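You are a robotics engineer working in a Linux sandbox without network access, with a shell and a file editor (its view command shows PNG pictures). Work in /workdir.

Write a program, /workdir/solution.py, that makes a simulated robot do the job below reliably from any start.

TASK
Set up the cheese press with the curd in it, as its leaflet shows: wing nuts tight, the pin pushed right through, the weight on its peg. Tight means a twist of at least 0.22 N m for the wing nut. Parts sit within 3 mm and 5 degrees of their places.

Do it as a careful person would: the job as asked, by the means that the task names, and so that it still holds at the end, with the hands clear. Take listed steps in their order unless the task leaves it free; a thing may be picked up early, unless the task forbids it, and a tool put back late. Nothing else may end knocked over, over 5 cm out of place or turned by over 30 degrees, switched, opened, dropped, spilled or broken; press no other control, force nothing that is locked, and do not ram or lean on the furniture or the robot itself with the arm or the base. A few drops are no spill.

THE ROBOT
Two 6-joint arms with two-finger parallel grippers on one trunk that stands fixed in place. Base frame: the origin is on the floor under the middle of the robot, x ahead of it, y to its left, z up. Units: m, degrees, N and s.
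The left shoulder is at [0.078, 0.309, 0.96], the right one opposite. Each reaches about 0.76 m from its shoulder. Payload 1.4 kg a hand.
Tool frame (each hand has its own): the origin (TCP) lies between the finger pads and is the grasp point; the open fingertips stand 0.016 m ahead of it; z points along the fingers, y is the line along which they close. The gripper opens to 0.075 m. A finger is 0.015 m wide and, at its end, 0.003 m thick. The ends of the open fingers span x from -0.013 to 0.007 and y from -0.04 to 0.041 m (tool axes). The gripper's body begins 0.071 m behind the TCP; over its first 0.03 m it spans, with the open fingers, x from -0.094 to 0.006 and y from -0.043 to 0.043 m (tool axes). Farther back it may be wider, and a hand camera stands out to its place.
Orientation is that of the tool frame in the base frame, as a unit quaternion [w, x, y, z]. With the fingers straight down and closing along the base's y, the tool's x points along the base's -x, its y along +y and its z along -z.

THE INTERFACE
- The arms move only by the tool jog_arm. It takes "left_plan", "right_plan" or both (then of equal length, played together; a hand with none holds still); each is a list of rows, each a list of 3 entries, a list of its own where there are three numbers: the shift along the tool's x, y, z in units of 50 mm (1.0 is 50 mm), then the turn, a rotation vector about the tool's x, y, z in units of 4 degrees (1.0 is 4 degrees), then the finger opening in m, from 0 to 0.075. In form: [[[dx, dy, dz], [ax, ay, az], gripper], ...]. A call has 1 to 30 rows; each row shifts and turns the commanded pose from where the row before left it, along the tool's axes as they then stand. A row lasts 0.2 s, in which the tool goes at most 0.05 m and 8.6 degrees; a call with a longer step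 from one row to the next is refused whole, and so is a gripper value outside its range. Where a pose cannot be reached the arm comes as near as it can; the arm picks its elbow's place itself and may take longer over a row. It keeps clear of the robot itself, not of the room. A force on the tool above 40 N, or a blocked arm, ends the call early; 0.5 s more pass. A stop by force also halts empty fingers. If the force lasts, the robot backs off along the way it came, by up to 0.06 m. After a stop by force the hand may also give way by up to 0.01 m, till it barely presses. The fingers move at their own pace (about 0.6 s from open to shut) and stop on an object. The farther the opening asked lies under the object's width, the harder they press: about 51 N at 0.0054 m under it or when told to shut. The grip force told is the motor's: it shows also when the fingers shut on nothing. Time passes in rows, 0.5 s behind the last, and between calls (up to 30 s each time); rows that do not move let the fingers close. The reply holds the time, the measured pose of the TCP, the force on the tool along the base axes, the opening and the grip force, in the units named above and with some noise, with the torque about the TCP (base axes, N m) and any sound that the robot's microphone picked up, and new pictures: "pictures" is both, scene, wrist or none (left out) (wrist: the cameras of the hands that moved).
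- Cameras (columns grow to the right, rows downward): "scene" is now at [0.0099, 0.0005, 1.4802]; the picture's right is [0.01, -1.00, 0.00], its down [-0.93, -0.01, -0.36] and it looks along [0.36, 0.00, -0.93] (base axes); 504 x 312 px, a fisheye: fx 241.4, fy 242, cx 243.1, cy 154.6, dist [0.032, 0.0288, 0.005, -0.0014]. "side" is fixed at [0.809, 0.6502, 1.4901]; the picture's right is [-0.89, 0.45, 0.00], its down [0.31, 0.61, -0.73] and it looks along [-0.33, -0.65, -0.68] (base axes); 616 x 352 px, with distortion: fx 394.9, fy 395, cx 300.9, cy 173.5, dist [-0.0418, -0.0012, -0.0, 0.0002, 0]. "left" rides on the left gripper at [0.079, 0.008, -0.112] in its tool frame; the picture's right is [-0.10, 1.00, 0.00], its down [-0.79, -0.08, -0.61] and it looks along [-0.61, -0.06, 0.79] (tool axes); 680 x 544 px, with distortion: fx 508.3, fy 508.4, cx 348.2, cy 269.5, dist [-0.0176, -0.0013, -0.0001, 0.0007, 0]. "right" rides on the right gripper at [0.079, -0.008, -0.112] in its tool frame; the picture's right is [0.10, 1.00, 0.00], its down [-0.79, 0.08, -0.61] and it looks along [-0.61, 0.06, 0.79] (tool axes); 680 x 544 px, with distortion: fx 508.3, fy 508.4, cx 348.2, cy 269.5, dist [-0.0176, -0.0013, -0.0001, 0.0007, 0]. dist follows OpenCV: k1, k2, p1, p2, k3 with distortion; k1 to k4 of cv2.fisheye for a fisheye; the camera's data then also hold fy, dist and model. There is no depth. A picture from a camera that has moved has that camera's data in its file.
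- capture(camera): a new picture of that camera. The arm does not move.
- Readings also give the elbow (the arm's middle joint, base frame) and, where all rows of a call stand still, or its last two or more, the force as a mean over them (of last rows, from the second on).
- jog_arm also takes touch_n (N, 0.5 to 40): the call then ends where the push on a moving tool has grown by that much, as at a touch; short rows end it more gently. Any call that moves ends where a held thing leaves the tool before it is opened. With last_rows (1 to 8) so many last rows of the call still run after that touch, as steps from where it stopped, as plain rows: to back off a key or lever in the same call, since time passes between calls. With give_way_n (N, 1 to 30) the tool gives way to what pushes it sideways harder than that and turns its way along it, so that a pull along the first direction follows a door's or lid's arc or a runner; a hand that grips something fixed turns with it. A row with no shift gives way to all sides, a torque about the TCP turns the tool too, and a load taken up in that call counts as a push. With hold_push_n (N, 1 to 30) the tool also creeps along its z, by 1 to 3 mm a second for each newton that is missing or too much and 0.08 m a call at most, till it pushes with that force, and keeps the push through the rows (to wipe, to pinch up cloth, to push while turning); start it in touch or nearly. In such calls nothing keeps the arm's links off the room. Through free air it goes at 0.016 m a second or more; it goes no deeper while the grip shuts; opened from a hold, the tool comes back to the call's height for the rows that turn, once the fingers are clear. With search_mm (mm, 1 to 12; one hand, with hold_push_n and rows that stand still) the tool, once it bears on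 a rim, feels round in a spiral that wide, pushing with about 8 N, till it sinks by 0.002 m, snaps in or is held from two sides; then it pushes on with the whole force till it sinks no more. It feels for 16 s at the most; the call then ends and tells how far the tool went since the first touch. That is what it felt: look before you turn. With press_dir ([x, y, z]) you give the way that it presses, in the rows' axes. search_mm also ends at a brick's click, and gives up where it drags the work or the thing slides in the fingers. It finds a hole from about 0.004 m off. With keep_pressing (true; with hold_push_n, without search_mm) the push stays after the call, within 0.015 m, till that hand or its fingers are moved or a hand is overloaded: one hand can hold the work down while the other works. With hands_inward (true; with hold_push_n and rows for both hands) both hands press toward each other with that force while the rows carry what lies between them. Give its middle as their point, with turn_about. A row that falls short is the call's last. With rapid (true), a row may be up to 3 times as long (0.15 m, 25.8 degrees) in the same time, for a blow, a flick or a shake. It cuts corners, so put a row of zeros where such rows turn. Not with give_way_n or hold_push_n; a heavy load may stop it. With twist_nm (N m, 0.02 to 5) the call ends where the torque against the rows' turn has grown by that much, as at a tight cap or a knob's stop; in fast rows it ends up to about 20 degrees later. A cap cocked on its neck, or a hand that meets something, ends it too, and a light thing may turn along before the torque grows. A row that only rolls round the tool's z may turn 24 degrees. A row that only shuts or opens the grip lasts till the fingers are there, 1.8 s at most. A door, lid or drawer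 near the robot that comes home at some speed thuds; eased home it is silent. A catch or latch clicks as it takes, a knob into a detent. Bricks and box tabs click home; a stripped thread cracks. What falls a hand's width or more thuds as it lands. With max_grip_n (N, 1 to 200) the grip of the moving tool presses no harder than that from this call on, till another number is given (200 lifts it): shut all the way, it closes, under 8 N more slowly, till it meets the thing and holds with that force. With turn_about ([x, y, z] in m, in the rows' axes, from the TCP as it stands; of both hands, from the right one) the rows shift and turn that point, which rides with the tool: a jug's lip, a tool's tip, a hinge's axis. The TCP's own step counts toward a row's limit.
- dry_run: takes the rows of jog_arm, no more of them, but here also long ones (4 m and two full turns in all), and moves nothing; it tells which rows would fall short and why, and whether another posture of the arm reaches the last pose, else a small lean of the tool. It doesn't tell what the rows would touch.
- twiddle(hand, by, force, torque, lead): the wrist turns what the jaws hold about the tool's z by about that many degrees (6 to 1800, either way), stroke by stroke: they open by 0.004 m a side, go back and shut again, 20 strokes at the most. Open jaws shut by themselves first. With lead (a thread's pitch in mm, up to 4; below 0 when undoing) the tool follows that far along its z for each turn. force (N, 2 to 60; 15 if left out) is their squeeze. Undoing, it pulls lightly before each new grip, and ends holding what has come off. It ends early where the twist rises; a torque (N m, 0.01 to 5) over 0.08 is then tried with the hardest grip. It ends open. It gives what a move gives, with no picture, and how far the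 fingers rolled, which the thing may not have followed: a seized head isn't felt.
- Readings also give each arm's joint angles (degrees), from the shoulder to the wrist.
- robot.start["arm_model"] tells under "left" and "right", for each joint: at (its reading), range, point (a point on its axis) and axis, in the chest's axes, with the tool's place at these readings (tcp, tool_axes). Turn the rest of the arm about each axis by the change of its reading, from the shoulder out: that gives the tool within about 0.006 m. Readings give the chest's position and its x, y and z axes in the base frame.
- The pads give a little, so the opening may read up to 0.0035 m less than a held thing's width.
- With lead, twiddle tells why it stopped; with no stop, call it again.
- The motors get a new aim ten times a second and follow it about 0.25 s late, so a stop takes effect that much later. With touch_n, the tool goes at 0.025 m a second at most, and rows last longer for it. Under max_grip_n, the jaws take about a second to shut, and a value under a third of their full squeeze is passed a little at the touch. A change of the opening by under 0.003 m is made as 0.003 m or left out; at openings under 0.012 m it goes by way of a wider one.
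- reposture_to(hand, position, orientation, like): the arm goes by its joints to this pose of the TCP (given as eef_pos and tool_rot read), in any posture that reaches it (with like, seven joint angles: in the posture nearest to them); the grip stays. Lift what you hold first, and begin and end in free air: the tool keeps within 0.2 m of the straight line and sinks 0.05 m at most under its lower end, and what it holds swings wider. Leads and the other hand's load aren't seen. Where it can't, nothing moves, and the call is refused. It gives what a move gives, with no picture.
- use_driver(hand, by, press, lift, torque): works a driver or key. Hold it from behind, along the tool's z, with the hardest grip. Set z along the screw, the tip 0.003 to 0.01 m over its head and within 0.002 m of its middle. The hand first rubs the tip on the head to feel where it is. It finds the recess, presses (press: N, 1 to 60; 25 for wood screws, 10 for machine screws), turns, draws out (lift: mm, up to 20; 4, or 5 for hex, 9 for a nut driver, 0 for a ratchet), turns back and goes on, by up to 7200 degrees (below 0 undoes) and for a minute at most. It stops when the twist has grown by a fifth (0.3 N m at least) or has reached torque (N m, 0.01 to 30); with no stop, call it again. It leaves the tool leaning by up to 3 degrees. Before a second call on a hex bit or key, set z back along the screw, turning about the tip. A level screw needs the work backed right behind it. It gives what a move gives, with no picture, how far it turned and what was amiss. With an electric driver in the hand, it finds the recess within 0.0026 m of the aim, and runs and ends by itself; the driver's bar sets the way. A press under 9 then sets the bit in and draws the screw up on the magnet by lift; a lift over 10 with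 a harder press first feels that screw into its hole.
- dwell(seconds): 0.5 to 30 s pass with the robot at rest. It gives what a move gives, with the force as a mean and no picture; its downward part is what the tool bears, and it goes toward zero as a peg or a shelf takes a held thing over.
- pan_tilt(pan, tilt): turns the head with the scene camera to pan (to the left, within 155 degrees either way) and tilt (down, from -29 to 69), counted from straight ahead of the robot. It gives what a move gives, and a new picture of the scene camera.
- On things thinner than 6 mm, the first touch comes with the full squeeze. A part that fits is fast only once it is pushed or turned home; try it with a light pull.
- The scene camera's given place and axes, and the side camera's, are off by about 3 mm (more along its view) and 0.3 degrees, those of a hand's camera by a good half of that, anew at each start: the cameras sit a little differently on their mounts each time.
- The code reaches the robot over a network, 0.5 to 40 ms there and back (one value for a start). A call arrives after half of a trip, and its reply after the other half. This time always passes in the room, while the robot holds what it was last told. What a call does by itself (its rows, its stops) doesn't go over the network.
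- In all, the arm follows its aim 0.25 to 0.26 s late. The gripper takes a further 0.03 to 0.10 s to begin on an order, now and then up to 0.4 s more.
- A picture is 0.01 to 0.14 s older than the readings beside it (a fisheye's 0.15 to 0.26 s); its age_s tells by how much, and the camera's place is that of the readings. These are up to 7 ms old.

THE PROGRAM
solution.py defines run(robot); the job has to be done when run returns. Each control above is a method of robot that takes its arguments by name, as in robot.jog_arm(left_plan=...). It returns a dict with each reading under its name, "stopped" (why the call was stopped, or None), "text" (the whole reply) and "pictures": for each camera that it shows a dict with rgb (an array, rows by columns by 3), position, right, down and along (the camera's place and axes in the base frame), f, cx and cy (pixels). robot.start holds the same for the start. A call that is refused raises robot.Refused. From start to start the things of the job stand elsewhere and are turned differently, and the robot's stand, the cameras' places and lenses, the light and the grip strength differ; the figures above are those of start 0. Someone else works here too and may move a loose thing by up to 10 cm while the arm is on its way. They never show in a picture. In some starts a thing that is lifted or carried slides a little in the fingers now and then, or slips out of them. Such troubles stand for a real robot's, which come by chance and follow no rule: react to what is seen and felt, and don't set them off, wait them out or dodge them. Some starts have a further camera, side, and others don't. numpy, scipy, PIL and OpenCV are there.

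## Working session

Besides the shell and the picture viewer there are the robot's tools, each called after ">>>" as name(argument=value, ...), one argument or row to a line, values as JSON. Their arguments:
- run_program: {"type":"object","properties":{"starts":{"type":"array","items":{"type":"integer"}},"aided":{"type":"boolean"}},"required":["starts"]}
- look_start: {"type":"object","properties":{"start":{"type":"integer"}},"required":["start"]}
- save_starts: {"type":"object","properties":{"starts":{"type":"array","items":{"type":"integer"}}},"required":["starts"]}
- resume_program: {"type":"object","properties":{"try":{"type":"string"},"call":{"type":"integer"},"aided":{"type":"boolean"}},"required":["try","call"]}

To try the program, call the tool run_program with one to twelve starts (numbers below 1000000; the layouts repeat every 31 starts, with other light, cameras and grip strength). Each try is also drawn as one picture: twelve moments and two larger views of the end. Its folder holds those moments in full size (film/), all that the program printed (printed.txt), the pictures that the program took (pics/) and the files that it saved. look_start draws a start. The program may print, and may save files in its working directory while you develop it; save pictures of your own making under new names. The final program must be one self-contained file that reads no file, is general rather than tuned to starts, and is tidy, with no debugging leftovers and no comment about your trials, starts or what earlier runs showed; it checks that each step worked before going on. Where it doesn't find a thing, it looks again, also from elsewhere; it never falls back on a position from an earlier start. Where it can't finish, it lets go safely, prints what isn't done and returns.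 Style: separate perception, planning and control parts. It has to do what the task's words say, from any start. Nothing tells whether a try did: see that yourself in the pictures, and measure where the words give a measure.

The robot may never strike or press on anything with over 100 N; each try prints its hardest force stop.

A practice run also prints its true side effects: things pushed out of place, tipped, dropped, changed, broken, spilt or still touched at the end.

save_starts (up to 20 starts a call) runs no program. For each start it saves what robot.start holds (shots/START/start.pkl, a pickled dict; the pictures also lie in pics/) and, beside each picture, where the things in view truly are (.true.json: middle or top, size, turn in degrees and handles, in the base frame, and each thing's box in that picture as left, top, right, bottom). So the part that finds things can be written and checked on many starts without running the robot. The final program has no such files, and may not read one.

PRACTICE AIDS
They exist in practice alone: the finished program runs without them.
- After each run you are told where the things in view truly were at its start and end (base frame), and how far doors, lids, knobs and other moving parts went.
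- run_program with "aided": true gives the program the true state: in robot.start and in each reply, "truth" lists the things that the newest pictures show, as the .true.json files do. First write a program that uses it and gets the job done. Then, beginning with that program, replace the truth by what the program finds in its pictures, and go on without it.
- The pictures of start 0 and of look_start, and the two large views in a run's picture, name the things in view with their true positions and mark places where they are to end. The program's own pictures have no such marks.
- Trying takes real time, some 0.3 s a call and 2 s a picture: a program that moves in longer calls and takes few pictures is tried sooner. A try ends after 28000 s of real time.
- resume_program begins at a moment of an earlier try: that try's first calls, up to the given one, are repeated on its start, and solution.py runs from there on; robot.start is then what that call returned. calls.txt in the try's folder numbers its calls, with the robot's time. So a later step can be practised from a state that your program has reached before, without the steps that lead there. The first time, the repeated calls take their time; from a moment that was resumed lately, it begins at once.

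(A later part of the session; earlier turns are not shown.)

```bash
cd /workdir; cat src/52_moves.py
```

```text
class Pinch:
    """A way to take a part, in millimetres: where, along which line the fingers close, how wide it
    is there, and how far the fingertips pass that place. The hand may come from any side of that
    line, up to a lean from the part's z. A skewed pinch comes turned about the part's length, and rolls
    the part more or less straight."""

    def __init__(self, point, closing, width, bite, cost=0, margin=9, skew=0, exact=True, lean=180):
        self.point, self.width, self.cost, self.exact = np.array(point) * MM, width * MM, cost, exact
        self.opening = min(WIDE_OPEN, (width + 2 * margin) * MM)
        self.closing = unit(closing)
        first = unit(np.cross(closing, X if abs(closing[2]) else Z))
        ways = rotation(self.closing * np.arange(0, 360, 15)[:, None] * DEG) @ first
        ways, self.skew = ways[angle_between(ways, -Z) < (lean + 1) * DEG], abs(skew)
        axes = np.array([np.c_[np.cross(y, z), y, z] for y in both(self.closing) for z in ways])
        self.holds = pose_of(axes, self.point + axes[..., 2] * (bite * MM - FINGERTIP))
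        self.takes = turn(X * skew * DEG, self.point) @ self.holds

    @functools.cache
    def clear_of(self, shape):
        """Which of the takes bring the open hand round the part without touching it."""
        probes = hand_probes(self.opening)
        gaps = [shape.distance(carry(self.takes, probes - Z * back)).min(axis=1) for back in np.linspace(0, BACK, 4)]
        return np.flatnonzero(np.min(gaps, axis=0) > 2 * MM)


def skewed(point, closing, width, bite, cost=3, margin=9, skews=(-38, -20, 20, 38)):
    return [Pinch(point, closing, width, bite, cost + abs(skew) / 10, margin, skew, False) for skew in skews]


def peg_pinches(cost):
    return [Pinch((LEVER_PEG, 0, 31), rotation(Z * yaw * DEG) @ X, 8, bite, cost + abs(yaw) / 40 + extra, exact=False, lean=lean)
            for yaw in (0, -30, 30, -60, 60, 90) for bite, extra, lean in ((6, 0, 90), (3, 0.5, 30), (0.5, 1, 60), (-1.5, 2, 45))]


PINCHES = {
    "base": [Pinch((0, 0, z), Y, 8, 13, z / 12, 12) for z in (60, 80, 95, 110)],
    "dish": [Pinch((0, 48.7, 13), Y, 3, 6, margin=6), Pinch((0, 48.5, 15), Y, 3, 4, 1.5, 7),
             *skewed((0, 48.7, 14), Y, 3, 5, 3, 8, (-15, -25, -35, -45))],
    "mould": [Pinch((0, 0, 38), Y, 67, 10), Pinch((31.7, 0, 44), X, 4, 8, 4)],
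    "curd": [Pinch((0, 0, 32), Y, 54, 5), Pinch((0, 0, 20), Y, 54, 8, 4, exact=False)],
    "follower": [Pinch((0, 0, 21), Y, 28, 6), Pinch((0, 0, 7), Y, 58, 4, 4, 7, exact=False)],
    "pillar": [Pinch((0, 0, 72), Y, 26, 9), Pinch((0, 0, 55), Y, 26, 8, 1, 6), Pinch((0, 0, 82), Y, 26, 5, 2, 6)],
    "bridge": [Pinch((x, 0, 10), Y, 38, 6, abs(x + 5) / 30) for x in (-45, -5, 25, -70, 65)]
    + [Pinch((PIVOT[0], 0, 48), Y, 31, 10, 1), Pinch((10, 0, 8), Z, 16, 8, 2, exact=False)]
    + [Pinch((PIVOT[0], y, 48), X, 22, 8, 2) for y in both(11.5)],
    "nut": [Pinch((0, 0, 7), rotation(Z * yaw * DEG) @ Y, 17, 4.5, abs(yaw) / 20) for yaw in (0, -25, 25)]
    + [Pinch((0, 0, 13), X, 37, 5, 4, exact=False), Pinch((0, 0, 5.5), Z, 11, 5, 3, 6, exact=False),
       *[Pinch((x, 0, 8), Y, 17, 3, 2.5 + abs(x), 5, exact=not x) for x in (0, 3)],
       Pinch((16, 0, 14), Y, 3.4, 3, 5, 6, exact=False)],
    "plunger": [Pinch((0, 0, 51), Y, 22, 6.5), Pinch((0, 0, 51), Y, 22, 4.5, 1.5, 5),
                Pinch((0, 0, 28), Y, 14, 4, 3, 6, exact=False)],
    "lever": [Pinch((x, 0, 13), Y, 14, 8, abs(x - 10) / 40) for x in (-30, 10, 50, 80)]
    + [Pinch((x, 0, 11), Z, 22, 4.5, 2 + abs(x) / 40, exact=False) for x in (0, -40, 40, -90, 75)]
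    + [Pinch((x, 0, 13), Y, 14, 8, 4, exact=False) for x in (-70, -100)]
    + [Pinch((x, 0, 20), Y, 14, 4, 4 + abs(x) / 100, 6, exact=False) for x in (-100, -60, 0, 70)]
    + peg_pinches(4) + [Pinch((LEVER_PEG, 0, z), X, 8, 2, 6, 6, exact=False) for z in (37, 40)]
    + [pinch for x in (0, -80, 70) for pinch in skewed((x, 0, 14), Y, 14, 5, 3 + abs(x) / 40)
       + skewed((x, 0, 11), Z, 22, 2, 3 + abs(x) / 40)],
    "pin": [Pinch((0, 0, 12), Y, 16, 5.5), Pinch((0, 0, 12), X, 18.6, 5.5, 0.5), Pinch((0, 0, 12), X, 18.6, 4, 2, 5),
            Pinch((0, 0, -9.5), Z, 55, 3, 4, 7, exact=False)]
    + [Pinch((0, 0, z), X, 6, 4, 3, 7, exact=False) for z in (-14, -29)],
    "weight": [Pinch((0, 0, 16), Y, 44, 9), Pinch((0, 0, 16), Y, 44, 8, 1.5, 5)],
}
NUT_PINCHES = [Pinch((0, 0, 7), Y, 17, 4.5), Pinch((0, 0, 13), X, 37, 5, 1), Pinch((0, 0, 8.5), Y, 17, 3, 2)]
LEVELLING_PINCHES = peg_pinches(0) + [Pinch((x, 0, 13), Y, 14, 7, 1.5) for x in (55, 78)]
SQUEEZE = {"base": 20, "mould": 13, "curd": 4.8, "lever": 40, "pin": 18, "weight": 45}
BURDEN = {"weight": 3.2, "curd": 0.9, "dish": 1, "bridge": 1, "mould": 0.6, "lever": 0.5}
STAGE_RESTS = {"pillar": [-Z, X], "plunger": [X - 0.08 * Z], "nut": [-Z, Y]}
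BACK = 0.045
FIRM_TWIST = 0.27
LAST_TURN = PITCH * MM
PIN_PUSH = 2.6
AT_LEVER, IN_LEVER, IN_SPAN, IN_CHEEK, THROUGH = np.array([29.5, 25, 20, 12.5, 1.5]) * MM
STANDING = spread_of([6, 6, 0.3], [0.25, 0.25, 4])
SEATED = spread_of([0.9, 0.9, 0.3], [0.15, 0.15, 0.35])
ON_THREAD = spread_of([0.3, 0.3, 1], [0.5, 0.5, 12])
IN_FORK = spread_of([2, 1, 0.15], [0.3, 0.05, 1])
PINNED = spread_of([0.3, 0.6, 0.3], [0.5, 0.8, 1.5])


class Seat:
    """Where a part belongs on another, in millimetres.

    The part comes from the way and is this deep in its fit when it sits; one stroke takes it in by its
    entry. A snug fit is felt for with a push, in newtons. The foci are what has to meet the fit, and the
    slack tells how little it matters if they are off. A drop is a height from which the part may be let go.
    Left to itself, the part makes the turn of its tipping, and may stick at any of the lifts.
    """

    def __init__(self, kind, host, place, depth, entry=0.7, push=0, foci=((0, 0, 0),), way=Z, drops=(0,), slack=1,
                 spread=SEATED, tipping=np.eye(4), lifts=(0,)):
        self.kind, self.host, self.way, self.depth, self.entry = kind, host, way, depth * MM, entry * MM
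        self.push, self.slack, self.spread, self.tipping = push, slack, spread, tipping
        self.pose = pose_of(rotation(align(Z, way)), np.array(place) * MM)
        self.foci, self.drops = np.array(foci) * MM, np.array(drops) * MM
        self.turns = symmetries("dish" if kind in ROUND + ("nut", "pin") else kind)
        self.guesses = shift(np.outer(lifts, way) * MM) @ tipping @ self.pose
        if len(lifts) > 1:
            self.guesses = (self.guesses[:, None] @ self.turns[:24 // len(symmetries(kind))]).reshape(-1, 4, 4)
        self.thing, self.tried = None, False

    def lift(self):
        """How far the part in this seat still has to go."""
        return (self.thing.local() - self.pose)[:3, 3] @ self.way


def seats():
    """The leaflet's steps in their order."""
    bridge, nut, lever = BRIDGE_TOP - 16, BRIDGE_TOP + THREAD, np.subtract(PIVOT, LEVER_HOLE)
    return [Seat("dish", "base", (PRESS_AXIS, 0, DECK), 7, 7.5),
            Seat("mould", "dish", (0, 0, 4), 4, 4.5),
            Seat("curd", "mould", (0, 0, 3), 49, 27, drops=(22, 26, 30), spread=spread_of([2, 2, 0.5], 0.5)),
            Seat("follower", "mould", (0, 0, 43), 9, 9.5),
            *[Seat("pillar", "base", (x, 0, DECK), ROD_TOP - DECK, push=2.5) for x in RODS],
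            Seat("bridge", "base", (PRESS_AXIS, 0, bridge), ROD_TOP - bridge, push=2.5,
                 foci=grid(both(ROD_SPAN), [0], [0])),
            *[Seat("nut", "base", (x, 0, nut), ROD_TOP - nut, push=2.5, spread=ON_THREAD, lifts=-np.arange(THREAD + 1))
              for x in RODS],
            Seat("plunger", "bridge", (0, 0, -19), 35, push=2.5),
            Seat("lever", "bridge", (lever[0], 0, lever[1]), 22, 6, foci=[(LEVER_HOLE[0], 0, 0)], slack=(1.5, 1, 1),
                 spread=IN_FORK, tipping=turn(Y * 2.75 * DEG, (0.009, 0, 0.039))),
            Seat("pin", "bridge", (PIVOT[0], -15.5, PIVOT[1]), 37, 7, foci=[(0, 0, -37)], way=-Y,
                 spread=spread_of([0.3, 1.5, 0.3], [0.5, 15, 0.5]), lifts=np.arange(0, 34, 1.5)),
            Seat("weight", "lever", (LEVER_PEG, 0, 22), 16, push=1.5)]


def seat_of(kind):
    return next(seat for seat in seats() if seat.kind == kind)


def tool_costs(space, stations, gap):
    """How awkward each run of tool poses is; infinite where it is out of reach or blocked.

    The first two poses of a run are checked for room, with the fingers this far apart.
    """
    costs = np.full(stations.shape[:-3], np.inf)
    index = np.nonzero(stations[..., 0, 2, 2] < 0.15)
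    joints = space.chain.solve(stations[index])
    spare = space.chain.spare(joints).min(axis=1)
    radius = norm((stations[index][:, 0, :3, 3] - space.chain.foot)[:, :2])
    keep = (spare > 3 * DEG) & (radius > 0.2) & (np.abs(joints[:, 0, 0]) < 85 * DEG)
    index, joints, spare = tuple(i[keep] for i in index), joints[keep], spare[keep]
    room = space.room(joints[:, 0], hand_probes(gap))
    room[room > GRAZE] = np.minimum(room[room > GRAZE], space.room(joints[room > GRAZE, 1], hand_probes(gap)))
    tilt = angle_between(stations[index][:, 0, :3, 2], -Z)
    costs[index] = (np.interp(spare / DEG, [3, 10, 25], [4, 1, 0]) + (tilt / (50 * DEG)) ** 2
                    + ((joints[:, 0, 4] - 90 * DEG) / (45 * DEG)) ** 2 + (joints[:, 0, 5] / (140 * DEG)) ** 2
                    + np.interp(room, [GRAZE, 0.003, 0.007, 0.015], [20, 5, 2, 0], left=np.inf))
    return costs


def pick_costs(space, poses, takes, opening):
    """A table by take and by pose of the part; a take like one that has failed costs more."""
    tools = poses @ takes[:, None]
    costs = tool_costs(space, np.stack([tools, tools @ shift(-Z * BACK), shift(Z * BACK) @ tools], axis=2), opening)
    for failed in space.scene.failed_takes:
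        costs += 3 * (norm((tools - failed)[..., :3, 3]) < 0.015) * (norm(norm((tools - failed)[..., :3, :3])) < 0.5)
    return costs


def place_costs(space, goals, holds, width, stroke):
    """A table by hold and by goal; the part comes in over the stroke."""
    tools = goals @ holds[:, None]
    stations = np.stack([tools, shift(stroke) @ tools, tools @ shift(-Z * 0.035)], axis=2)
    return tool_costs(space, stations, min(WIDE_OPEN, width + 0.01))


class Goal:
    """The poses in which a part may be put down, what each costs, and the stroke that leads there."""

    def __init__(self, poses, stroke, costs=0, exact=False):
        self.poses, self.stroke, self.costs, self.exact = poses, stroke, costs, exact

    def table(self, space, holds, width):
        return place_costs(space, self.poses, holds, width, self.stroke) + self.costs


def takes_round(scene, postures, part, pinches, hands=HANDS):
    """The takes with which a hand gets round a part of the press, the best first."""
    takes, turns = [], symmetries(part.kind)
    for hand, pinch in itertools.product(hands, pinches):
        tools = pinch.takes[pinch.clear_of(part.shape)]
        costs = pick_costs(Space(scene, hand, postures, [part], scene.press()), part.pose() @ turns, tools, pinch.opening)
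        takes += [Take(pinch.cost + costs[row, column], hand, pinch, tools[row], turns[column])
                  for row, column in np.argwhere(costs < np.inf)]
    return sorted(takes, key=lambda take: take.cost)


def squeezing(lift):
    """The pinch with one finger on the pin's head and one behind the fork, clear of where the tip comes out."""
    width = 49 + lift / MM
    return Pinch((PIVOT[0], 15.5 - width / 2, PIVOT[1]), Y, width, -4.5, margin=7, skew=4, lean=60)


class Levelling:
    """The takes with which a hand can hold the lever while the other one pushes the pin."""

    def __init__(self, scene, postures, hand):
        lever, = scene.all("lever")
        self.chain, self.pusher = (scene.limbs[side].chain for side in (hand, other_than(hand)))
        self.takes = takes_round(scene, postures, lever, LEVELLING_PINCHES, [hand])
        self.joints = self.chain.solve(lever.pose() @ np.reshape([take.take for take in self.takes], (-1, 4, 4)))

    def table(self, pushing):
        """Costs by posture of the arm that pushes and by take."""
        apart = self.pusher.apart(pushing, self.chain, self.joints)
        return [take.cost for take in self.takes] + np.interp(apart, [0.035, 0.045, 0.08], [100, 4, 0])

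    def best(self, pushing):
        if not self.takes:
            raise Trouble("no hand can hold the lever")
        return self.takes[np.argmin(self.table(pushing[None])[0])]


class PinGoal(Goal):
    """There has to be room to twist the pin, and for the other hand to hold the lever."""

    def __init__(self, *args, **options):
        super().__init__(*args, **options)
        self.levellings = {}

    def table(self, space, holds, width):
        costs, helper = super().table(space, holds, width), other_than(space.limb.hand)
        costs = np.max([np.roll(costs, turns, axis=1) for turns in (-1, 0, 1)], axis=0)
        if helper not in self.levellings:
            self.levellings[helper] = Levelling(space.scene, space.postures, helper)
        rows, columns = np.nonzero(costs < np.inf)
        pushing = space.chain.solve(shift(self.stroke / 2) @ self.poses[columns] @ holds[rows])
        costs[rows, columns] += self.levellings[helper].table(pushing).min(axis=1, initial=100) / 2
        return costs


def goal_of(seat, host_pose):
    way = spin(host_pose, seat.way)
    poses = shift(way * seat.drops[:, None])[:, None] @ host_pose @ seat.pose @ seat.turns
    return (PinGoal if seat.kind == "pin" else Goal)(poses.reshape(-1, 4, 4), way * (seat.depth + 0.015 - seat.drops[0]),
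                                                     np.repeat(seat.drops / 0.008, len(seat.turns)), exact=True)


class Docking:
    """A held part on its way into its seat; its lift is how far it still has to go."""

    def __init__(self, space, thing, host, seat, width):
        self.thing, self.host, self.seat, self.trim = thing, host, seat, np.zeros(3)
        goal = goal_of(seat, host.pose())
        costs = goal.table(space, inverse(thing.local())[None], width)[0]
        if thing is seat.thing:
            costs += 100 * norm(rotation_vector(goal.poses @ inverse(thing.pose(space.postures))))
        if costs.min() == np.inf:
            raise Trouble(f"the {thing.kind} does not reach its place as it is held")
        drop, turned = divmod(np.argmin(costs), len(seat.turns))
        self.home, self.drop, self.eyes = seat.pose @ seat.turns[turned], seat.drops[drop], [thing.parent]

    def way(self):
        """The direction out of the seat."""
        return spin(self.host.pose(), self.seat.way)

    def pose(self, lift):
        return self.host.pose() @ shift(self.seat.way * lift) @ self.home

    def tool(self, lift):
        return self.pose(lift) @ inverse(self.thing.local())

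    def offsets(self, postures):
        """How far each focus is from its place: along the way, and to the side."""
        pose = inverse(self.host.pose()) @ self.thing.pose(postures)
        offsets = carry(pose, self.seat.foci) - carry(self.home, self.seat.foci)
< truncated 31 characters >seat.way
        return lifts, offsets - np.outer(lifts, self.seat.way)

    def errors(self, postures):
        """The part's lift, how far it is off to the side, and its tilt."""
        lifts, aside = self.offsets(postures)
        tilt = angle_between(self.thing.pose(postures)[:3, 2], self.pose(0)[:3, 2])
        return lifts.mean(), norm(aside / self.seat.slack).max(), tilt

    def missed(self, postures, rng):
        """The part has not gone in: the next stroke is aimed against the miss, and a little elsewhere."""
        miss = self.offsets(postures)[1].mean(axis=0).clip(-2 * MM, 2 * MM)
        self.trim = self.trim / 2 + spin(self.host.pose(), np.cross(self.seat.way, rng.normal(0, 0.3 * MM, 3)) - miss / 3)

    def settle(self, postures):
        """The part is let go: it stays about where it is held, but straight and, unless it is the pin, down on its seat."""
        lifts, aside = self.offsets(postures)
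        off = self.seat.way * lifts.mean() if self.seat.kind == "pin" else aside.mean(axis=0) / 2
        self.thing.assume(self.seat.tipping @ shift(off) @ self.home, self.seat.spread, self.host,
                          self.seat.foci.mean(axis=0))

    def sights(self, others):
        """Places just off the part and off the others, where they are about to meet."""
        bodies = [[(self.thing.shape, self.pose(self.seat.depth))], [(t.shape, t.pose()) for t in others]]
        found = []
        for own, facing in (bodies, bodies[::-1]):
            points = np.vstack([carry(pose, shape.skin[:, 0] + 0.003 * shape.skin[:, 1]) for shape, pose in own])
            foci = carry(self.pose(self.seat.depth), self.seat.foci)
            gaps = np.min([shape.distance(carry(inverse(pose), points)) for shape, pose in facing], axis=0)
            found.append(points[np.argsort(gaps + 0.3 * norm(points[:, None] - foci).min(axis=1))[:80:2]])
        return np.vstack(found)


class Take:
    """A hand's pinch on a part: the tool's pose in the part's axes, and the part's turn that the pinch counts from."""

    def __init__(self, cost, hand=None, pinch=None, tool=np.eye(4), turned=np.eye(4)):
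        self.cost, self.hand, self.pinch, self.take, self.turned = cost, hand, pinch, turned @ tool, turned

    def attach(self, thing, tool, gap):
        """The fingers have shut on the part: they centre it, turn it to their pads, and squash the curd."""
        pose, pinch = inverse(tool) @ thing.pose() @ self.turned, self.pinch
        closing = spin(pose, pinch.closing)
        roll = align(closing, Y * np.sign(closing[1])) * (0.7 if pinch.skew else 1)
        pose = turn(roll, carry(pose, pinch.point)) @ pose
        pose = shift(-Y * carry(pose, pinch.point)[1]) @ pose
        droop = max(5 if pinch.width < 0.005 else 1.5, 1.5 + pinch.skew / 3)
        thing.assume(pose, spread_of([2.5, 1, 2.5], [droop, 5, 2]), self.hand, inverse(pose)[:3, 3])
        thing.shape = squashed_curd(gap) if thing.kind == "curd" else thing.shape


class Mover:
    """Chooses the hand and the pinch that bring a part to a goal, by way of the table if need be."""

    def __init__(self, scene, postures, thing):
        self.scene, self.postures, self.thing, self.kind = scene, postures, thing, thing.kind
        self.turns, self.placings = symmetries(thing.kind), {}

    def placing(self, hand, pinch, goal, rows):
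        """For these holds of a pinch, the cost of the best way to the goal."""
        costs = self.placings.setdefault((hand, pinch, goal), np.full(len(pinch.holds), np.nan))
        new = rows[np.isnan(costs[rows])]
        if len(new):
            space = Space(self.scene, hand, self.postures, [self.thing], self.scene.press())
            costs[new] = goal.table(space, pinch.holds[new], pinch.width).min(axis=1)
        return pinch.cost + costs[rows]

    def takes(self, poses, goal):
        """For each pose of the part, the best take that brings it to the goal."""
        best, turned = [Take(np.inf)] * len(poses), (poses[:, None] @ self.turns).reshape(-1, 4, 4)
        for pinch, hand in itertools.product(PINCHES[self.kind], HANDS):
            if pinch.cost >= max(take.cost for take in best) or goal.exact and not pinch.exact:
                continue
            rows = pinch.clear_of(SHAPES[self.kind])
            if goal.exact:
                rows = rows[self.placing(hand, pinch, goal, rows) < np.inf]
            space = Space(self.scene, hand, self.postures, [self.thing], self.scene.things)
            costs = pick_costs(space, turned, pinch.takes[rows], pinch.opening)
            rows, costs = (table[costs.min(axis=1) < np.inf] for table in (rows, costs))
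            costs = (costs + self.placing(hand, pinch, goal, rows)[:, None]).reshape(-1, len(poses), len(self.turns))
            for i in np.flatnonzero(costs.min(axis=(0, 2), initial=np.inf) < [take.cost for take in best]):
                row, column = divmod(np.argmin(costs[:, i]), len(self.turns))
                best[i] = Take(costs[:, i].min(), hand, pinch, pinch.takes[rows[row]], self.turns[column])
        return best

    def stages(self, count, downs=None):
        """Poses of the part on free and level places within reach, many of them within both arms' reach."""
        scene, rng, found = self.scene, self.scene.rng, []
        space = Space(scene, "left", self.postures, [self.thing, *scene.all("board")])
        rests = [resting(self.kind, down) for down in downs or STAGE_RESTS.get(self.kind, RESTS[self.kind][:1])]
        places = scene.cells(0.006)
        nearer, farther = np.sort([norm(places - limb.chain.foot[:2]) for limb in scene.limbs.values()], axis=0)
        odds = (0.27 < nearer) * (nearer < 0.58) * np.where(farther < 0.64, 5, 1)
        for place in rng.choice(places, 4000, p=odds / odds.sum()):
            pose = shift([*place, scene.ground(place[None])[0]]) @ turn(Z * rng.uniform(0, 2 * np.pi))
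            pose = pose @ rests[rng.integers(len(rests))]
            points = carry(pose, SHAPES[self.kind].sparse)
            rim = (points[:, None, :2] + grid(*[both(0.012)] * 2)).reshape(-1, 2)
            inside = min(rim[:, 0].min() - scene.table.near, scene.table.left - rim[:, 1].max())
            if inside > 0.03 and np.ptp(scene.ground(rim)) == 0:
                points[:, 2] = np.maximum(points[:, 2], TABLE_TOP + 0.03)
                if space.distance(points).min() > 0.029 and scene.ground(rim)[0] < TABLE_TOP + 0.02:
                    found.append(pose)
            if len(found) == count:
                break
        if not found:
            raise Trouble(f"there is no room to put the {self.kind} down")
        return np.array(found)

    def staging(self, onward=None):
        """The goal of putting the part down: anywhere, or where it can be taken on to a further goal."""
        poses = self.stages(400 if onward and onward.exact and self.kind not in ROUND else 60)
        costs = np.array([take.cost + 3 for take in self.takes(poses, onward)]) if onward else np.zeros(len(poses))
        best, turns = np.argsort(costs)[:30 if self.kind in ROUND else 150], self.turns[::2 if self.kind in ROUND else 1]
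        return Goal((poses[best, None] @ turns).reshape(-1, 4, 4), Z * 0.03, np.repeat(costs[best], len(turns)))

    def as_held(self):
        """The goal of lowering the part to the table without turning it upright."""
        return Goal(self.stages(200, [-self.thing.pose(self.postures)[2, :3]]), Z * 0.03)

    def plan(self, goal):
        """The first take, and the goal to which it goes: the given one, or a stage on the way there."""
        plans = []
        for good_enough in (11, 40, np.inf):
            goal = self.staging(goal) if plans else goal
            plans.append((self.takes(self.thing.pose()[None], goal)[0], goal))
            if min(take.cost for take, _ in plans) < good_enough:
                return min(plans, key=lambda plan: plan[0].cost)
        raise Trouble(f"no hand can take the {self.kind}")


def thread_left(nut):
    return nut.local()[2, 3] - BRIDGE_TOP * MM


class Turning:
    """Strokes that screw a nut down, from what each hold costs at each yaw of the nut on the base."""

    STEP, STEPS = 10 * DEG, 36

    def __init__(self, scene, postures, seat):
        down = scene.all("base")[0].pose() @ seat.pose @ shift(-Z * THREAD * MM)
        poses, self.takes = down @ turn(-Z * self.STEP * np.arange(self.STEPS)[:, None]), []
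        for hand, pinch in itertools.product(HANDS, NUT_PINCHES):
            holds = pinch.holds[(pinch.holds[:, 2, 2] < -0.45) & (pinch.holds[:, :3, 1] @ pinch.closing > 0)]
            tools = poses @ holds[:, None]
            costs = tool_costs(Space(scene, hand, postures, [seat.thing], scene.press()),
                               np.stack([tools, tools @ shift(-Z * (BACK + 0.015))], axis=2), pinch.opening)
            self.takes += [Take(row + pinch.cost, hand, pinch, hold) for row, hold in zip(costs, holds)]

    def take(self, nut):
        """The take that begins the next stroke, and the angle from there to the stroke's end.

        The tips of the wings will do while the nut runs freely, but they slip from the fingers as it gets tight.
        """
        options = []
        for take, flip in itertools.product(self.takes, symmetries("nut")):
            first, past = divmod(-np.arctan2(*(nut.local() @ flip)[1::-1, 0]), self.STEP)
            worst = np.maximum.accumulate(np.roll(take.cost, -int(first))[:self.STEPS // 2 + 2])[2:]
            worst = worst + 30 * (thread_left(nut) < LAST_TURN) * abs(take.pinch.closing[0])
            angles = self.STEP * (2 + np.arange(len(worst))) - past
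            best = np.argmin((worst + 8) / angles)
            options.append((Take((worst[best] + 8) / angles[best], take.hand, take.pinch, take.take, flip), angles[best]))
        take, angle = min(options, key=lambda option: option[0].cost)
        if take.cost == np.inf:
            raise Trouble("no hand can turn the nut")
        return take, angle


def levelled(pose):
    """The nearest pose that stands flat on the table."""
    return pose_of(rotation(Z * np.arctan2(pose[1, 0], pose[0, 0])), [*pose[:2, 3], TABLE_TOP])


def rod_tops(base):
    return carry(base, np.array([(x, 0, ROD_TOP) for x in RODS]) * MM)


class Drag:
    """Pulls at a rod that bring the base to where the hands can work on it."""

    GYRATION = 0.13
    PIN_AND_PEG = np.array([(-71, -60, 0), (129, 0, 0)]) * MM

    def __init__(self, scene, base):
        self.scene, self.base = scene, base
        rim = base.shape.edges[:, 0]
        self.rim = thinned(rim[np.isclose(rim[:, 2], 4 * MM)], 0.015) + Z * 0.002
        self.arms = np.array([limb.chain.foot[:2] for limb in scene.limbs.values()])

    def costs(self, poses):
        """How poorly the base stands at each pose: rods, pin or peg far from their arms, a foot at the table's edge."""
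        rods = norm(rod_tops(poses)[..., None, :2] - self.arms).min(axis=-1)
        pin, peg = np.moveaxis(carry(poses, self.PIN_AND_PEG)[..., :2], -2, 0)
        pusher = (pin[..., 1] < peg[..., 1]).astype(int)
        beyond = [*rods.T - 0.42, np.abs(norm(pin - self.arms[pusher]) - 0.425) - 0.12, norm(peg - self.arms[1 - pusher]) - 0.65]
        return (np.sum(np.maximum(beyond, 0) ** 2, axis=0) / 0.03 ** 2
                + (np.maximum(0.008 - self.footing(poses), 0) / 0.002) ** 2)

    def footing(self, poses):
        """How far the nearest foot is from the table's edge."""
        return carry(poses, FEET * MM)[..., 0].min(axis=-1) - self.scene.table.near

    def gaps(self, poses, things):
        points = carry(poses, self.rim)
        gaps = [t.shape.distance(carry(inverse(t.pose()), points + Z * up)) for t in things for up in (0, 0.014)]
        return np.min(gaps + [self.scene.room_distance(points + Z * 0.03)], axis=(0, -1))

    def pulls(self, pose, things):
        """For both rods and many directions: rod, shift and the base's pose after each step of the pull."""
        rods, angles = grid(np.array(RODS) * MM, np.arange(0, 360, 12) * DEG).T
        ways, poses = np.c_[np.cos(angles), np.sin(angles), 0 * rods], np.tile(pose, (len(rods), 1, 1))
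        least, step, found = np.clip(self.gaps(pose, things) - 0.5 * MM, -0.003, 0.012), 0.01, []
        for count in range(1, 25):
            arms = np.cross(Z, poses[:, :3, 0] * rods[:, None])
            swing = np.sum(arms * ways, axis=1) * step / (self.GYRATION ** 2 + rods ** 2)
            poses = shift(ways * step - arms * swing[:, None]) @ turn(Z * swing[:, None], poses[:, :3, 3]) @ poses
            free = (self.gaps(poses, things) > (least if count > 1 else least - 0.002)) & (self.footing(poses) > min(0.014, self.footing(pose)))
            rods, ways, poses = rods[free], ways[free], poses[free]
            found += [(rod, way * step * count, after) for rod, way, after in zip(rods, ways, poses) if count > 1]
            if not free.any():
                break
        return found

    def grasp(self, postures, rod, way, after):
        """The best take of a rod for a pull."""
        best, about, first = Take(np.inf), shift(X * rod) @ symmetries("dish"), self.base.pose()
        swings = turn(np.outer([0, 0.4, 0.8, 1.2], rotation_vector(after @ inverse(first))), carry(first, X * rod)) @ first
        for hand, pinch in itertools.product(HANDS, PINCHES["base"]):
            space = Space(self.scene, hand, postures, [], [self.base])
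            costs = pinch.cost + pick_costs(space, first @ about, pinch.takes, pinch.opening)
            rows, columns = np.nonzero(costs < min(best.cost, 30))
            takes, later = about[columns] @ pinch.takes[rows], []
            for share, swung in ((0.5, swings[:3]), (1, swings[2:])):
                space = Space(self.scene, hand, postures, [self.base], [self.base])
                space.bodies += [(self.base.shape, shift(way * share) @ pose, space.nearer) for pose in swung]
                later.append(pick_costs(space, (shift(way * share) @ first)[None], takes, pinch.opening)[:, 0])
            costs = costs[rows, columns] + np.maximum(*later)
            if costs.size and costs.min() < best.cost:
                best = Take(costs.min(), hand, pinch, takes[np.argmin(costs)])
        return best

    def plan(self, things):
        """Pulls worth making, the best first, looking one pull ahead."""
        now, pulls = self.costs(self.base.pose()), self.pulls(self.base.pose(), things)
        if now < 1 or not pulls:
            return []
        costs = self.costs(np.array([after for *_, after in pulls])) + [3 * norm(way) for _, way, _ in pulls]
        if costs.min() > 1.5:
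            for i in {*np.argsort(costs)[:6], *self.scene.rng.permutation(len(pulls))[:14]}:
                ahead = [after for *_, after in self.pulls(pulls[i][2], things)] + [pulls[i][2]]
                costs[i] = min(costs[i], self.costs(np.array(ahead)).min() + 1 + 0.02 * costs[i])
        return [pulls[i] for i in np.argsort(costs)[:30] if costs[i] < now - 0.5]
```

```bash
cd /workdir; cat src/70_rig.py
```

```text
# ======================================================================================
# Control
# ======================================================================================

class Friction:
    """By how much each joint's command has to pass its aim: a droop, and a lead the way it is heading."""

    def __init__(self):
        self.value = np.array([[0, -0.2, -0.2, 0, 0, 0], [0.43, 1.1, 1.05, 0.8, 0.82, 0.88]]).T * DEG
        self.doubt = np.tile(np.diag([0.3, 0.2]) ** 2, (6, 1, 1))

    def wander(self, share):
        self.doubt += min(share, 1) * np.diag([0.2, 0.07]) ** 2

    def learn(self, heading, lag, noise):
        """Takes in what the joints lag behind after a move, or after a hum without heading; noise is in degrees."""
        self.wander(0.08)
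        rows = np.c_[np.abs(heading) if heading.any() else np.ones(6), heading]
        spread = (self.doubt @ rows[..., None])[..., 0]
        gain = spread / (np.sum(spread * rows, axis=1) + noise ** 2)[:, None]
        self.value += gain * np.clip(lag, -1.5 * DEG, 1.5 * DEG)[:, None]
        self.doubt -= gain[:, :, None] * spread[:, None]

    def droop(self):
        return self.value[:, 0]

    def lead(self):
        return self.value[:, 1].clip(0.15 * DEG, 2.2 * DEG)


class Stroke:
    """The last stretch to a pose of the tool.

    Friction lets a joint that hardly moves stop anywhere. So the hand turns a little while its foci
    go straight along the way: then every joint keeps moving, and the stroke ends alike each time.
    """

    LEAST = np.array([0.6, 1.4, 1.4, 1.1, 1.1, 1.1]) * DEG
    TURNS = grid(*[np.linspace(-4, 4, 13) * DEG] * 3)

    def __init__(self, chain, tool, way, foci, length):
        self.way, self.focus, self.length, self.turn = way, foci.mean(axis=0), length, self.TURNS
        last, first, farthest = (chain.solve(self.before(tool, length * count)) for count in range(3))
        aside = norm(np.cross(np.cross(self.TURNS[:, None], spin(tool, foci - self.focus)), way)).max(axis=1)
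        moves = np.minimum(np.abs(last - first), np.sign(last - first) * (first - farthest))
        costs = (np.sum(np.clip(1 - moves / self.LEAST, 0, 1.3) ** 2, axis=1) + (aside / 0.003) ** 2
                 + (norm(self.TURNS) / (14 * DEG)) ** 2 + 9 * (chain.spare(farthest) < 2 * DEG))
        self.turn = self.TURNS[np.argmin(np.nan_to_num(costs, nan=np.inf))]

    def before(self, tool, distance):
        """The tool's pose that far before the end."""
        return shift(-self.way * distance) @ turn(-self.turn * distance / self.length, carry(tool, self.focus)) @ tool


class Arm:
    """Turns wanted joint angles into rows.

    Friction keeps each joint behind its command, so the command leads by that much. A hum shakes the
    joints free of it, which lets a part find its own way along a fit.
    """

    STIFFNESS = np.array([80, 80, 80, 10, 10, 10.0])
    HUM = np.array([2.7, 2.4, -2.2, -2.7, 2.8, 2.7])

    def __init__(self, start, hand):
        self.hand, self.limb, self.friction = hand, Limb(start, hand), Friction()
        self.chain, self.reckoned = self.limb.chain, self.limb.reckoned
        self.heading, self.play = np.zeros(6), np.zeros(6)
        self.opening, self.burden, self.posture = WIDE_OPEN, 0, None
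        self.note(start)
        self.rest_command()

    def note(self, reading):
        read = self.reckoned.solve(read_tool(reading, self.hand))
        told = np.array(reading[self.hand + "_joint angles"])[Chain.JOINTS] * DEG
        read = read if np.abs(read - told).max() < DEG else told
        last, self.gap = self.posture, reading[self.hand + "_finger_gap"]
        self.posture = Posture(self.limb, read, self.play, self.gap)
        if last:
            self.posture.error.value = last.error.value * np.exp(-effort(last.read, read) / 1.5)
            self.friction.wander(effort(last.read, read))

    def rest_command(self):
        """After a stop the robot's command is where the arm stands."""
        self.command = self.posture.read.copy()
        self.command_pose = self.reckoned.tool(self.command)

    def joints(self):
        return self.posture.joints()

    def tool(self):
        return self.posture.pose()

    def reaching(self, tools):
        joints = self.chain.solve(tools)
        if np.min(self.chain.spare(joints)) < -2 * DEG:
            raise Trouble(f"the {self.hand} arm does not reach")
        return joints

    def as_far_as(self, tools, spare):
        """Postures for a run of poses, up to the first that leaves the joints less than this to spare."""
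        path = self.chain.solve(tools)
        return path[np.logical_and.accumulate(self.chain.spare(path) > spare)]

    def line(self, first, last, step):
        """Postures a step apart on the hand's straight way from one pose to another."""
        length = max(norm((last - first)[:3, 3]), 0.1 * norm(rotation_vector(last @ inverse(first))))
        return self.reaching(between(first, last, np.linspace(0, 1, int(length / step) + 2)[1:]))

    def exerting(self, joints, force, at, torque=(0, 0, 0)):
        """The extra lead with which the arm exerts a force at a point, and a torque."""
        return self.chain.screws(joints).T @ np.r_[force, np.cross(at, force) + torque] / self.STIFFNESS

    def command_for(self, joints, heading):
        """The command that brings the joints to these true angles, each heading this way or standing."""
        self.heading, self.play = heading, np.where(heading, heading, self.play)
        self.aim = joints - self.limb.bend(joints - self.joints() + self.posture.read, self.play) - self.posture.error.value
        return (self.aim + self.friction.droop() + self.friction.lead() * heading
                + self.exerting(joints, Z * self.burden, self.chain.tool(joints)[:3, 3]))

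    def rows_to(self, command, least=1):
        """Rows from the present command to a new one."""
        command, count = command.clip(*(self.chain.limits + [0.01, -0.01]).T), least
        while True:
            poses = self.reckoned.tool(np.linspace(self.command, command, count + 1))
            poses[0] = self.command_pose
            steps = inverse(poses[:-1]) @ poses[1:]
            shifts, turns = steps[:, :3, 3], rotation_vector(steps)
            size = max(norm(shifts).max() / 0.048, norm(turns).max() / (8.3 * DEG))
            if size <= 1:
                break
            count = max(count + 1, int(count * size))
        self.command, self.command_pose = command, poses[-1]
        return [[(s / 0.05).tolist(), (t / (4 * DEG)).tolist(), self.opening] for s, t in zip(shifts, turns)]

    def glide_rows(self, path, extras=None):
        """Rows through true joint angles; extras are added to the lead."""
        rows, reached = [], self.joints()
        for joints, extra in zip(path, np.zeros(len(path)) if extras is None else extras):
            moving = np.abs(joints - reached) > 0.08 * DEG
            rows += self.rows_to(self.command_for(joints, np.sign(joints - reached) * moving) + extra)
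            reached = np.where(moving, joints, reached)
        return rows + self.still(1)

    def stroke_rows(self, first, last):
        """Rows that bring the joints to rest at one posture and then, all together, to another."""
        heading = np.sign(last - first)
        rows = self.glide_rows([first]) + self.rows_to(self.command_for(first, heading))
        return rows + self.rows_to(self.command_for(last, heading), 3) + self.still(2)

    def centres(self, tools):
        """The commands about which the arm hums to be at these poses."""
        self.play = np.zeros(6)
        return np.array([self.command_for(joints, np.zeros(6)) for joints in self.reaching(tools)])

    def hum_rows(self, centres, size, to_come=0):
        """Rows that shake about each command in turn; that fades unless there are more beats to come."""
        beats = to_come + np.arange(len(centres))[::-1]
        shakes = np.outer(np.minimum(size, 0.45 + 0.11 * beats) * (-1) ** beats, self.HUM * self.friction.lead())
        return [row for command in (*(centres + shakes), centres[-1]) for row in self.rows_to(command)]

    def wriggle_rows(self, tool, centre, force):
        """Rows that keep up a force at a point while the hand twists to and fro about the force's line."""
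        angles = 15 * DEG * np.tile([0.5, 1, 0.5, 0, -0.5, -1, -0.5, 0], 3)
        path = self.reaching(turn(unit(force) * angles[:, None], centre) @ tool)
        return self.glide_rows(path, [self.exerting(joints, force, centre) for joints in path])

    def scrub_rows(self, joints, heading, focus, way, push, sideways):
        """Rows that keep pushing along the way while a sideways force of these sizes goes round."""
        across = unit(np.cross(way, Z if abs(way[2]) < 0.7 else X))
        forces = push * way + sideways[:, None] * (rotation(way * np.arange(len(sideways))[:, None] * 60 * DEG) @ across)
        command = self.command_for(joints, heading * [0, 1, 1, 0, 0, 0])
        return [row for force in forces for row in self.rows_to(command + self.exerting(joints, force, focus))]

    def learn(self, noise):
        """To be called after a move through free air."""
        self.friction.learn(self.heading, self.aim - self.posture.read, noise)

    def still(self, count):
        return [[[0, 0, 0], [0, 0, 0], self.opening]] * count


class Rig:
    """The robot's calls, with the latest readings kept in the arms."""

    def __init__(self, robot):
        self.robot, self.reading = robot, robot.start
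        self.arms = {hand: Arm(robot.start, hand) for hand in HANDS}
        self.lenses = {hand: Lens(robot.start["pictures"][hand]) for hand in HANDS}

    def postures(self):
        return {hand: arm.posture for hand, arm in self.arms.items()}

    def note(self, reading):
        self.reading = reading
        for arm in self.arms.values():
            arm.note(reading)

    def send(self, plans, may_stop=False, **options):
        """Plays the rows of one arm, or of both together; tells why the robot ended them early, if it did."""
        count = max(map(len, plans.values()))
        plans = {arm: rows + arm.still(count - len(rows)) for arm, rows in plans.items()}
        for first in range(0, count, 30):
            call = {arm.hand + "_plan": rows[first:first + 30] for arm, rows in plans.items()}
            try:
                self.note(self.robot.jog_arm(**call, pictures="none", **options))
                reason = self.reading["stopped"] or "out of reach" in self.reading["text"] and "out of reach"
            except self.robot.Refused as refusal:
                reason = str(refusal)
            if reason:
                for arm in plans:
                    arm.rest_command()
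                    self.anchor(arm)
                if not may_stop:
                    raise Trouble(f"a move was stopped: {reason}")
                return reason
        return ""

    def anchor(self, arm):
        """Rows only tell steps. This gives the robot the pose itself from which the next ones are meant to start."""
        x, y, z, w = Rotation.from_matrix(arm.command_pose[:3, :3]).as_quat()
        with contextlib.suppress(self.robot.Refused):
            self.note(self.robot.reposture_to(hand=arm.hand, position=arm.command_pose[:3, 3].tolist(),
                                              orientation=[w, x, y, z], like=np.insert(arm.command / DEG, 2, 0).tolist()))

    def ease(self, arm, first, last, step=0.003, size=1.0):
        """A straight move that gives way to a light touch."""
        shares = np.r_[np.linspace(0, 1, len(arm.line(first, last, step)) + 1)[1:], np.ones(7)]
        centres = arm.centres(between(first, last, shares))
        for beats in np.array_split(np.arange(len(shares)), 1 + (len(shares) - 1) // 28):
            self.send({arm: arm.hum_rows(centres[beats], size, len(shares) - 1 - beats[-1])})

    def settle(self, arm, tool):
        """A short and exact move through free air."""
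        for _ in range(3):
            self.ease(arm, arm.tool(), tool, 0.003, 1.2)
            arm.learn(0.15)
            if norm((arm.tool() - tool)[:3, 3]) < MM:
                break

    def travel(self, arm, stops):
        """A long move through free air, which slows down at its end."""
        last = stops[-2] if len(stops) > 1 else arm.joints()
        ease = min(0.5, 0.04 / (effort(last, stops[-1]) + 1e-9))
        self.send({arm: arm.glide_rows([*stops[:-1], stops[-1] + (last - stops[-1]) * ease, stops[-1]])})
        if np.abs(arm.friction.droop() + arm.aim - arm.posture.read)[:3].max() > 1.2 * DEG:
            self.anchor(arm)
            arm.friction.wander(1)
        arm.learn(0.5)

    def glide(self, arm, tool, step=0.008):
        """A straight move of the hand."""
        self.send({arm: arm.glide_rows(arm.line(arm.tool(), tool, step)) + arm.still(1)})

    def advance(self, arm, vector, step=0.005):
        """Shifts the hand by a vector, or as much of it as the arm reaches."""
        tools = shift(np.linspace(0, vector, int(norm(vector) / step) + 2)[1:]) @ arm.tool()
        self.send({arm: arm.glide_rows(arm.as_far_as(tools, -2 * DEG)) + arm.still(1)})

    def stroke(self, arm, stroke, tool, short=0):
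        """Makes the stroke to a pose, or rehearses it in free air, ending this far short of the pose."""
        ends = arm.reaching(np.array([stroke.before(tool, short + stroke.length), stroke.before(tool, short)]))
        self.send({arm: arm.stroke_rows(*ends)})
        if short:
            arm.learn(0.1)

    def scrub(self, arm, tool, focus, way, push):
        """Rubs a part round on the rim that it has met, so that it slips into the fit."""
        self.send({arm: arm.scrub_rows(arm.reaching(tool), arm.heading, carry(tool, focus), way, push,
                                      np.linspace(0.9, 1.3, 12))})

    def wind(self, arm, axis, angle, step, twist):
        """Turns the hand clockwise about an axis, following a thread; True if it meets this twist on the way."""
        centre, way = axis[:3, 3], -axis[:3, 2]
        turns = way * np.linspace(0, angle, int(angle / step) + 2)[1:, None]
        path = arm.as_far_as(shift(turns * PITCH * MM / (2 * np.pi)) @ turn(turns, centre) @ arm.tool(), 2 * DEG)
        rows = arm.glide_rows(path, [arm.exerting(joints, way, centre) for joints in path])
        return "torque" in self.send({arm: rows}, may_stop=True, twist_nm=twist)

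    def grip(self, arm, opening, force=None):
        arm.opening = opening
        self.send({arm: arm.still(3)}, **({"max_grip_n": force} if force else {}))

    def relax(self, arm):
        """Stops pressing on what the hand touches."""
        self.send({arm: arm.rows_to(arm.command_for(arm.joints(), np.zeros(6)))})

    def look(self, hand):
        picture = self.robot.capture(camera=hand)["pictures"][hand]
        return View(picture, self.arms[hand].limb.camera, self.postures())

    def look_from_head(self, pan, tilt):
        self.note(self.robot.pan_tilt(pan=pan, tilt=tilt))
        self.note(self.robot.dwell(seconds=0.5))
        picture = self.robot.capture(camera="scene")["pictures"]["scene"]
        return View(picture, Frame(read_camera(picture), spread_of(4, 0.35)), self.postures())
```

```bash
cd /workdir; cat dev/dry.py; grep -n BURDEN dev/*.py | grep -v lib
```

```text
"""dry run without perception: dry.py [-v] START|ckpath ...  (runs /workdir/solution.py's run on the kinematic fake)"""
import sys, os, runpy, pickle, traceback; sys.path[:0] = ['/workdir/dev', '/workdir/tmp']
import numpy as np, fake
def dry(arg, verbose):
    G = {'__name__': 'sol'}; exec(compile(open(os.environ.get('SOL', '/workdir/solution.py')).read(), 'solution.py', 'exec'), G); S = G['_S']
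    s = int(arg.split('_start')[1].split('/')[0]) if '/' in arg else int(arg)
    robot = fake.Fake(s % 31); DEG = G['DEG']
    class V:
        def __init__(v, cam, post): v.camera, v.postures = cam, post
        def pose(v): return v.camera.pose(v.postures)
    G['Rig'].look = lambda r, h: V(r.arms[h].limb.camera, r.postures())
    G['Scene'].follow = lambda *a, **k: None; G['matches_of'] = lambda *a: []; G['Scene'].review = lambda *a: None; G['Scene'].catch = G['Scene'].fit = lambda *a: 1; G['Scene'].locate = lambda *a: True; S['last'] = ''
    G['Rig'].scrub = lambda *a: None; G['BURDEN'].clear(); ex = G['Arm'].exerting; G['Arm'].exerting = lambda a, q, f, *r: np.linalg.solve(a.chain.screws(q), np.r_[f * 0.001, 0, 0, 0]) * (np.linalg.norm(f) < 4)
    G['checkpoint'] = lambda label, **k: G['say']('== CK', label) if verbose else None
    if not verbose:
        G['say'] = lambda *a: print(*[str(x)[:170] for x in a]) if any(w in str(a) for w in os.environ.get('SHOW', '!!,NO VIEW,stage,level').split(',')) else None
    lifts = [24, 12, 0]; disc = G['Scene'].discover; G['Scene'].tint = lambda *a: 1
    G['Scene'].discover = lambda sc, t, g, v: disc(sc, t, g[[int(lifts.pop(0) / 1.5) * 4]], v) if t.kind == 'pin' and lifts else t.kind in ('nut', 'pin', 'weight') and disc(sc, t, G['shift']([0, 0.004 * (t.kind == 'weight' and swings.pop()), 0]) @ g, v); swings = [0] * 9 + [1]
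    reach = G['Hands'].reach_for
    def reach_for(h, arm, t, take): robot.width = take.pinch.width - 0.001; return reach(h, arm, t, take)
    G['Hands'].reach_for = reach_for
    def begin(_):
        S['robot'] = robot
        if '/' in arg:
            job, label, extra = G['undump'](arg); fresh = G['seats']()
            for a, b in zip(fresh, job.seats): a.thing, a.tried = b.thing, getattr(b, 'tried', False)
            job.seats = fresh; job.scene.__dict__.setdefault("failed_takes", [])
            for h, a in job.rig.arms.items():
                if not hasattr(a, 'friction'): a.friction, a.play = G['Friction'](), np.zeros(6)
                robot.T[h], robot.q[h] = a.command_pose.copy(), a.posture.read.copy()
            robot.r.update(job.rig.reading)
        else:
            import sv
            _, sc, _ = sv.found(s); job, label, extra = G['Job'](robot), 'survey', {}; job.done = 1
            job.scene.table.__dict__.update(near=sc.table.near, left=sc.table.left, right=sc.table.right, leaflets=sc.table.leaflets)
            S['job'] = job; job.scene.unseen_height = 0.16; job.hands.park(); job.scene.unseen_height = 0
            job.scene.things = [G['Thing'](t.kind, t.pose(), G['FREE']) for t in sc.things]
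        S['job'] = job
        return job, label, extra
    rec = G['Job'].recover
    def recover(job):
        if job.mishaps == 1: G['dump']((job, 'fail', {}), f'/workdir/tmp/j/base_start{s}/fail.pkl')
        rec(job)
    G['Job'].recover = recover
    G['begin'] = begin; t0 = os.times()[0]
    try: G['run'](robot)
    except Exception: print(traceback.format_exc()[-600:]); sys.exit()
    print(f'--- {s}: t {robot.r["t"]:.0f} cpu {os.times()[0]-t0:.0f} done {sum(bool(x.thing) for x in S["job"].seats)}', flush=True)
if __name__ == '__main__':
    os.chdir('/workdir/tmp')
    for a in sys.argv[1:]:
        if a != '-v': dry(a, '-v' in sys.argv)
dev/dry.py:13:    G['Rig'].scrub = lambda *a: None; G['BURDEN'].clear(); ex = G['Arm'].exerting; G['Arm'].exerting = lambda a, q, f, *r: np.linalg.solve(a.chain.screws(q), np.r_[f * 0.001, 0, 0, 0]) * (np.linalg.norm(f) < 4)
```

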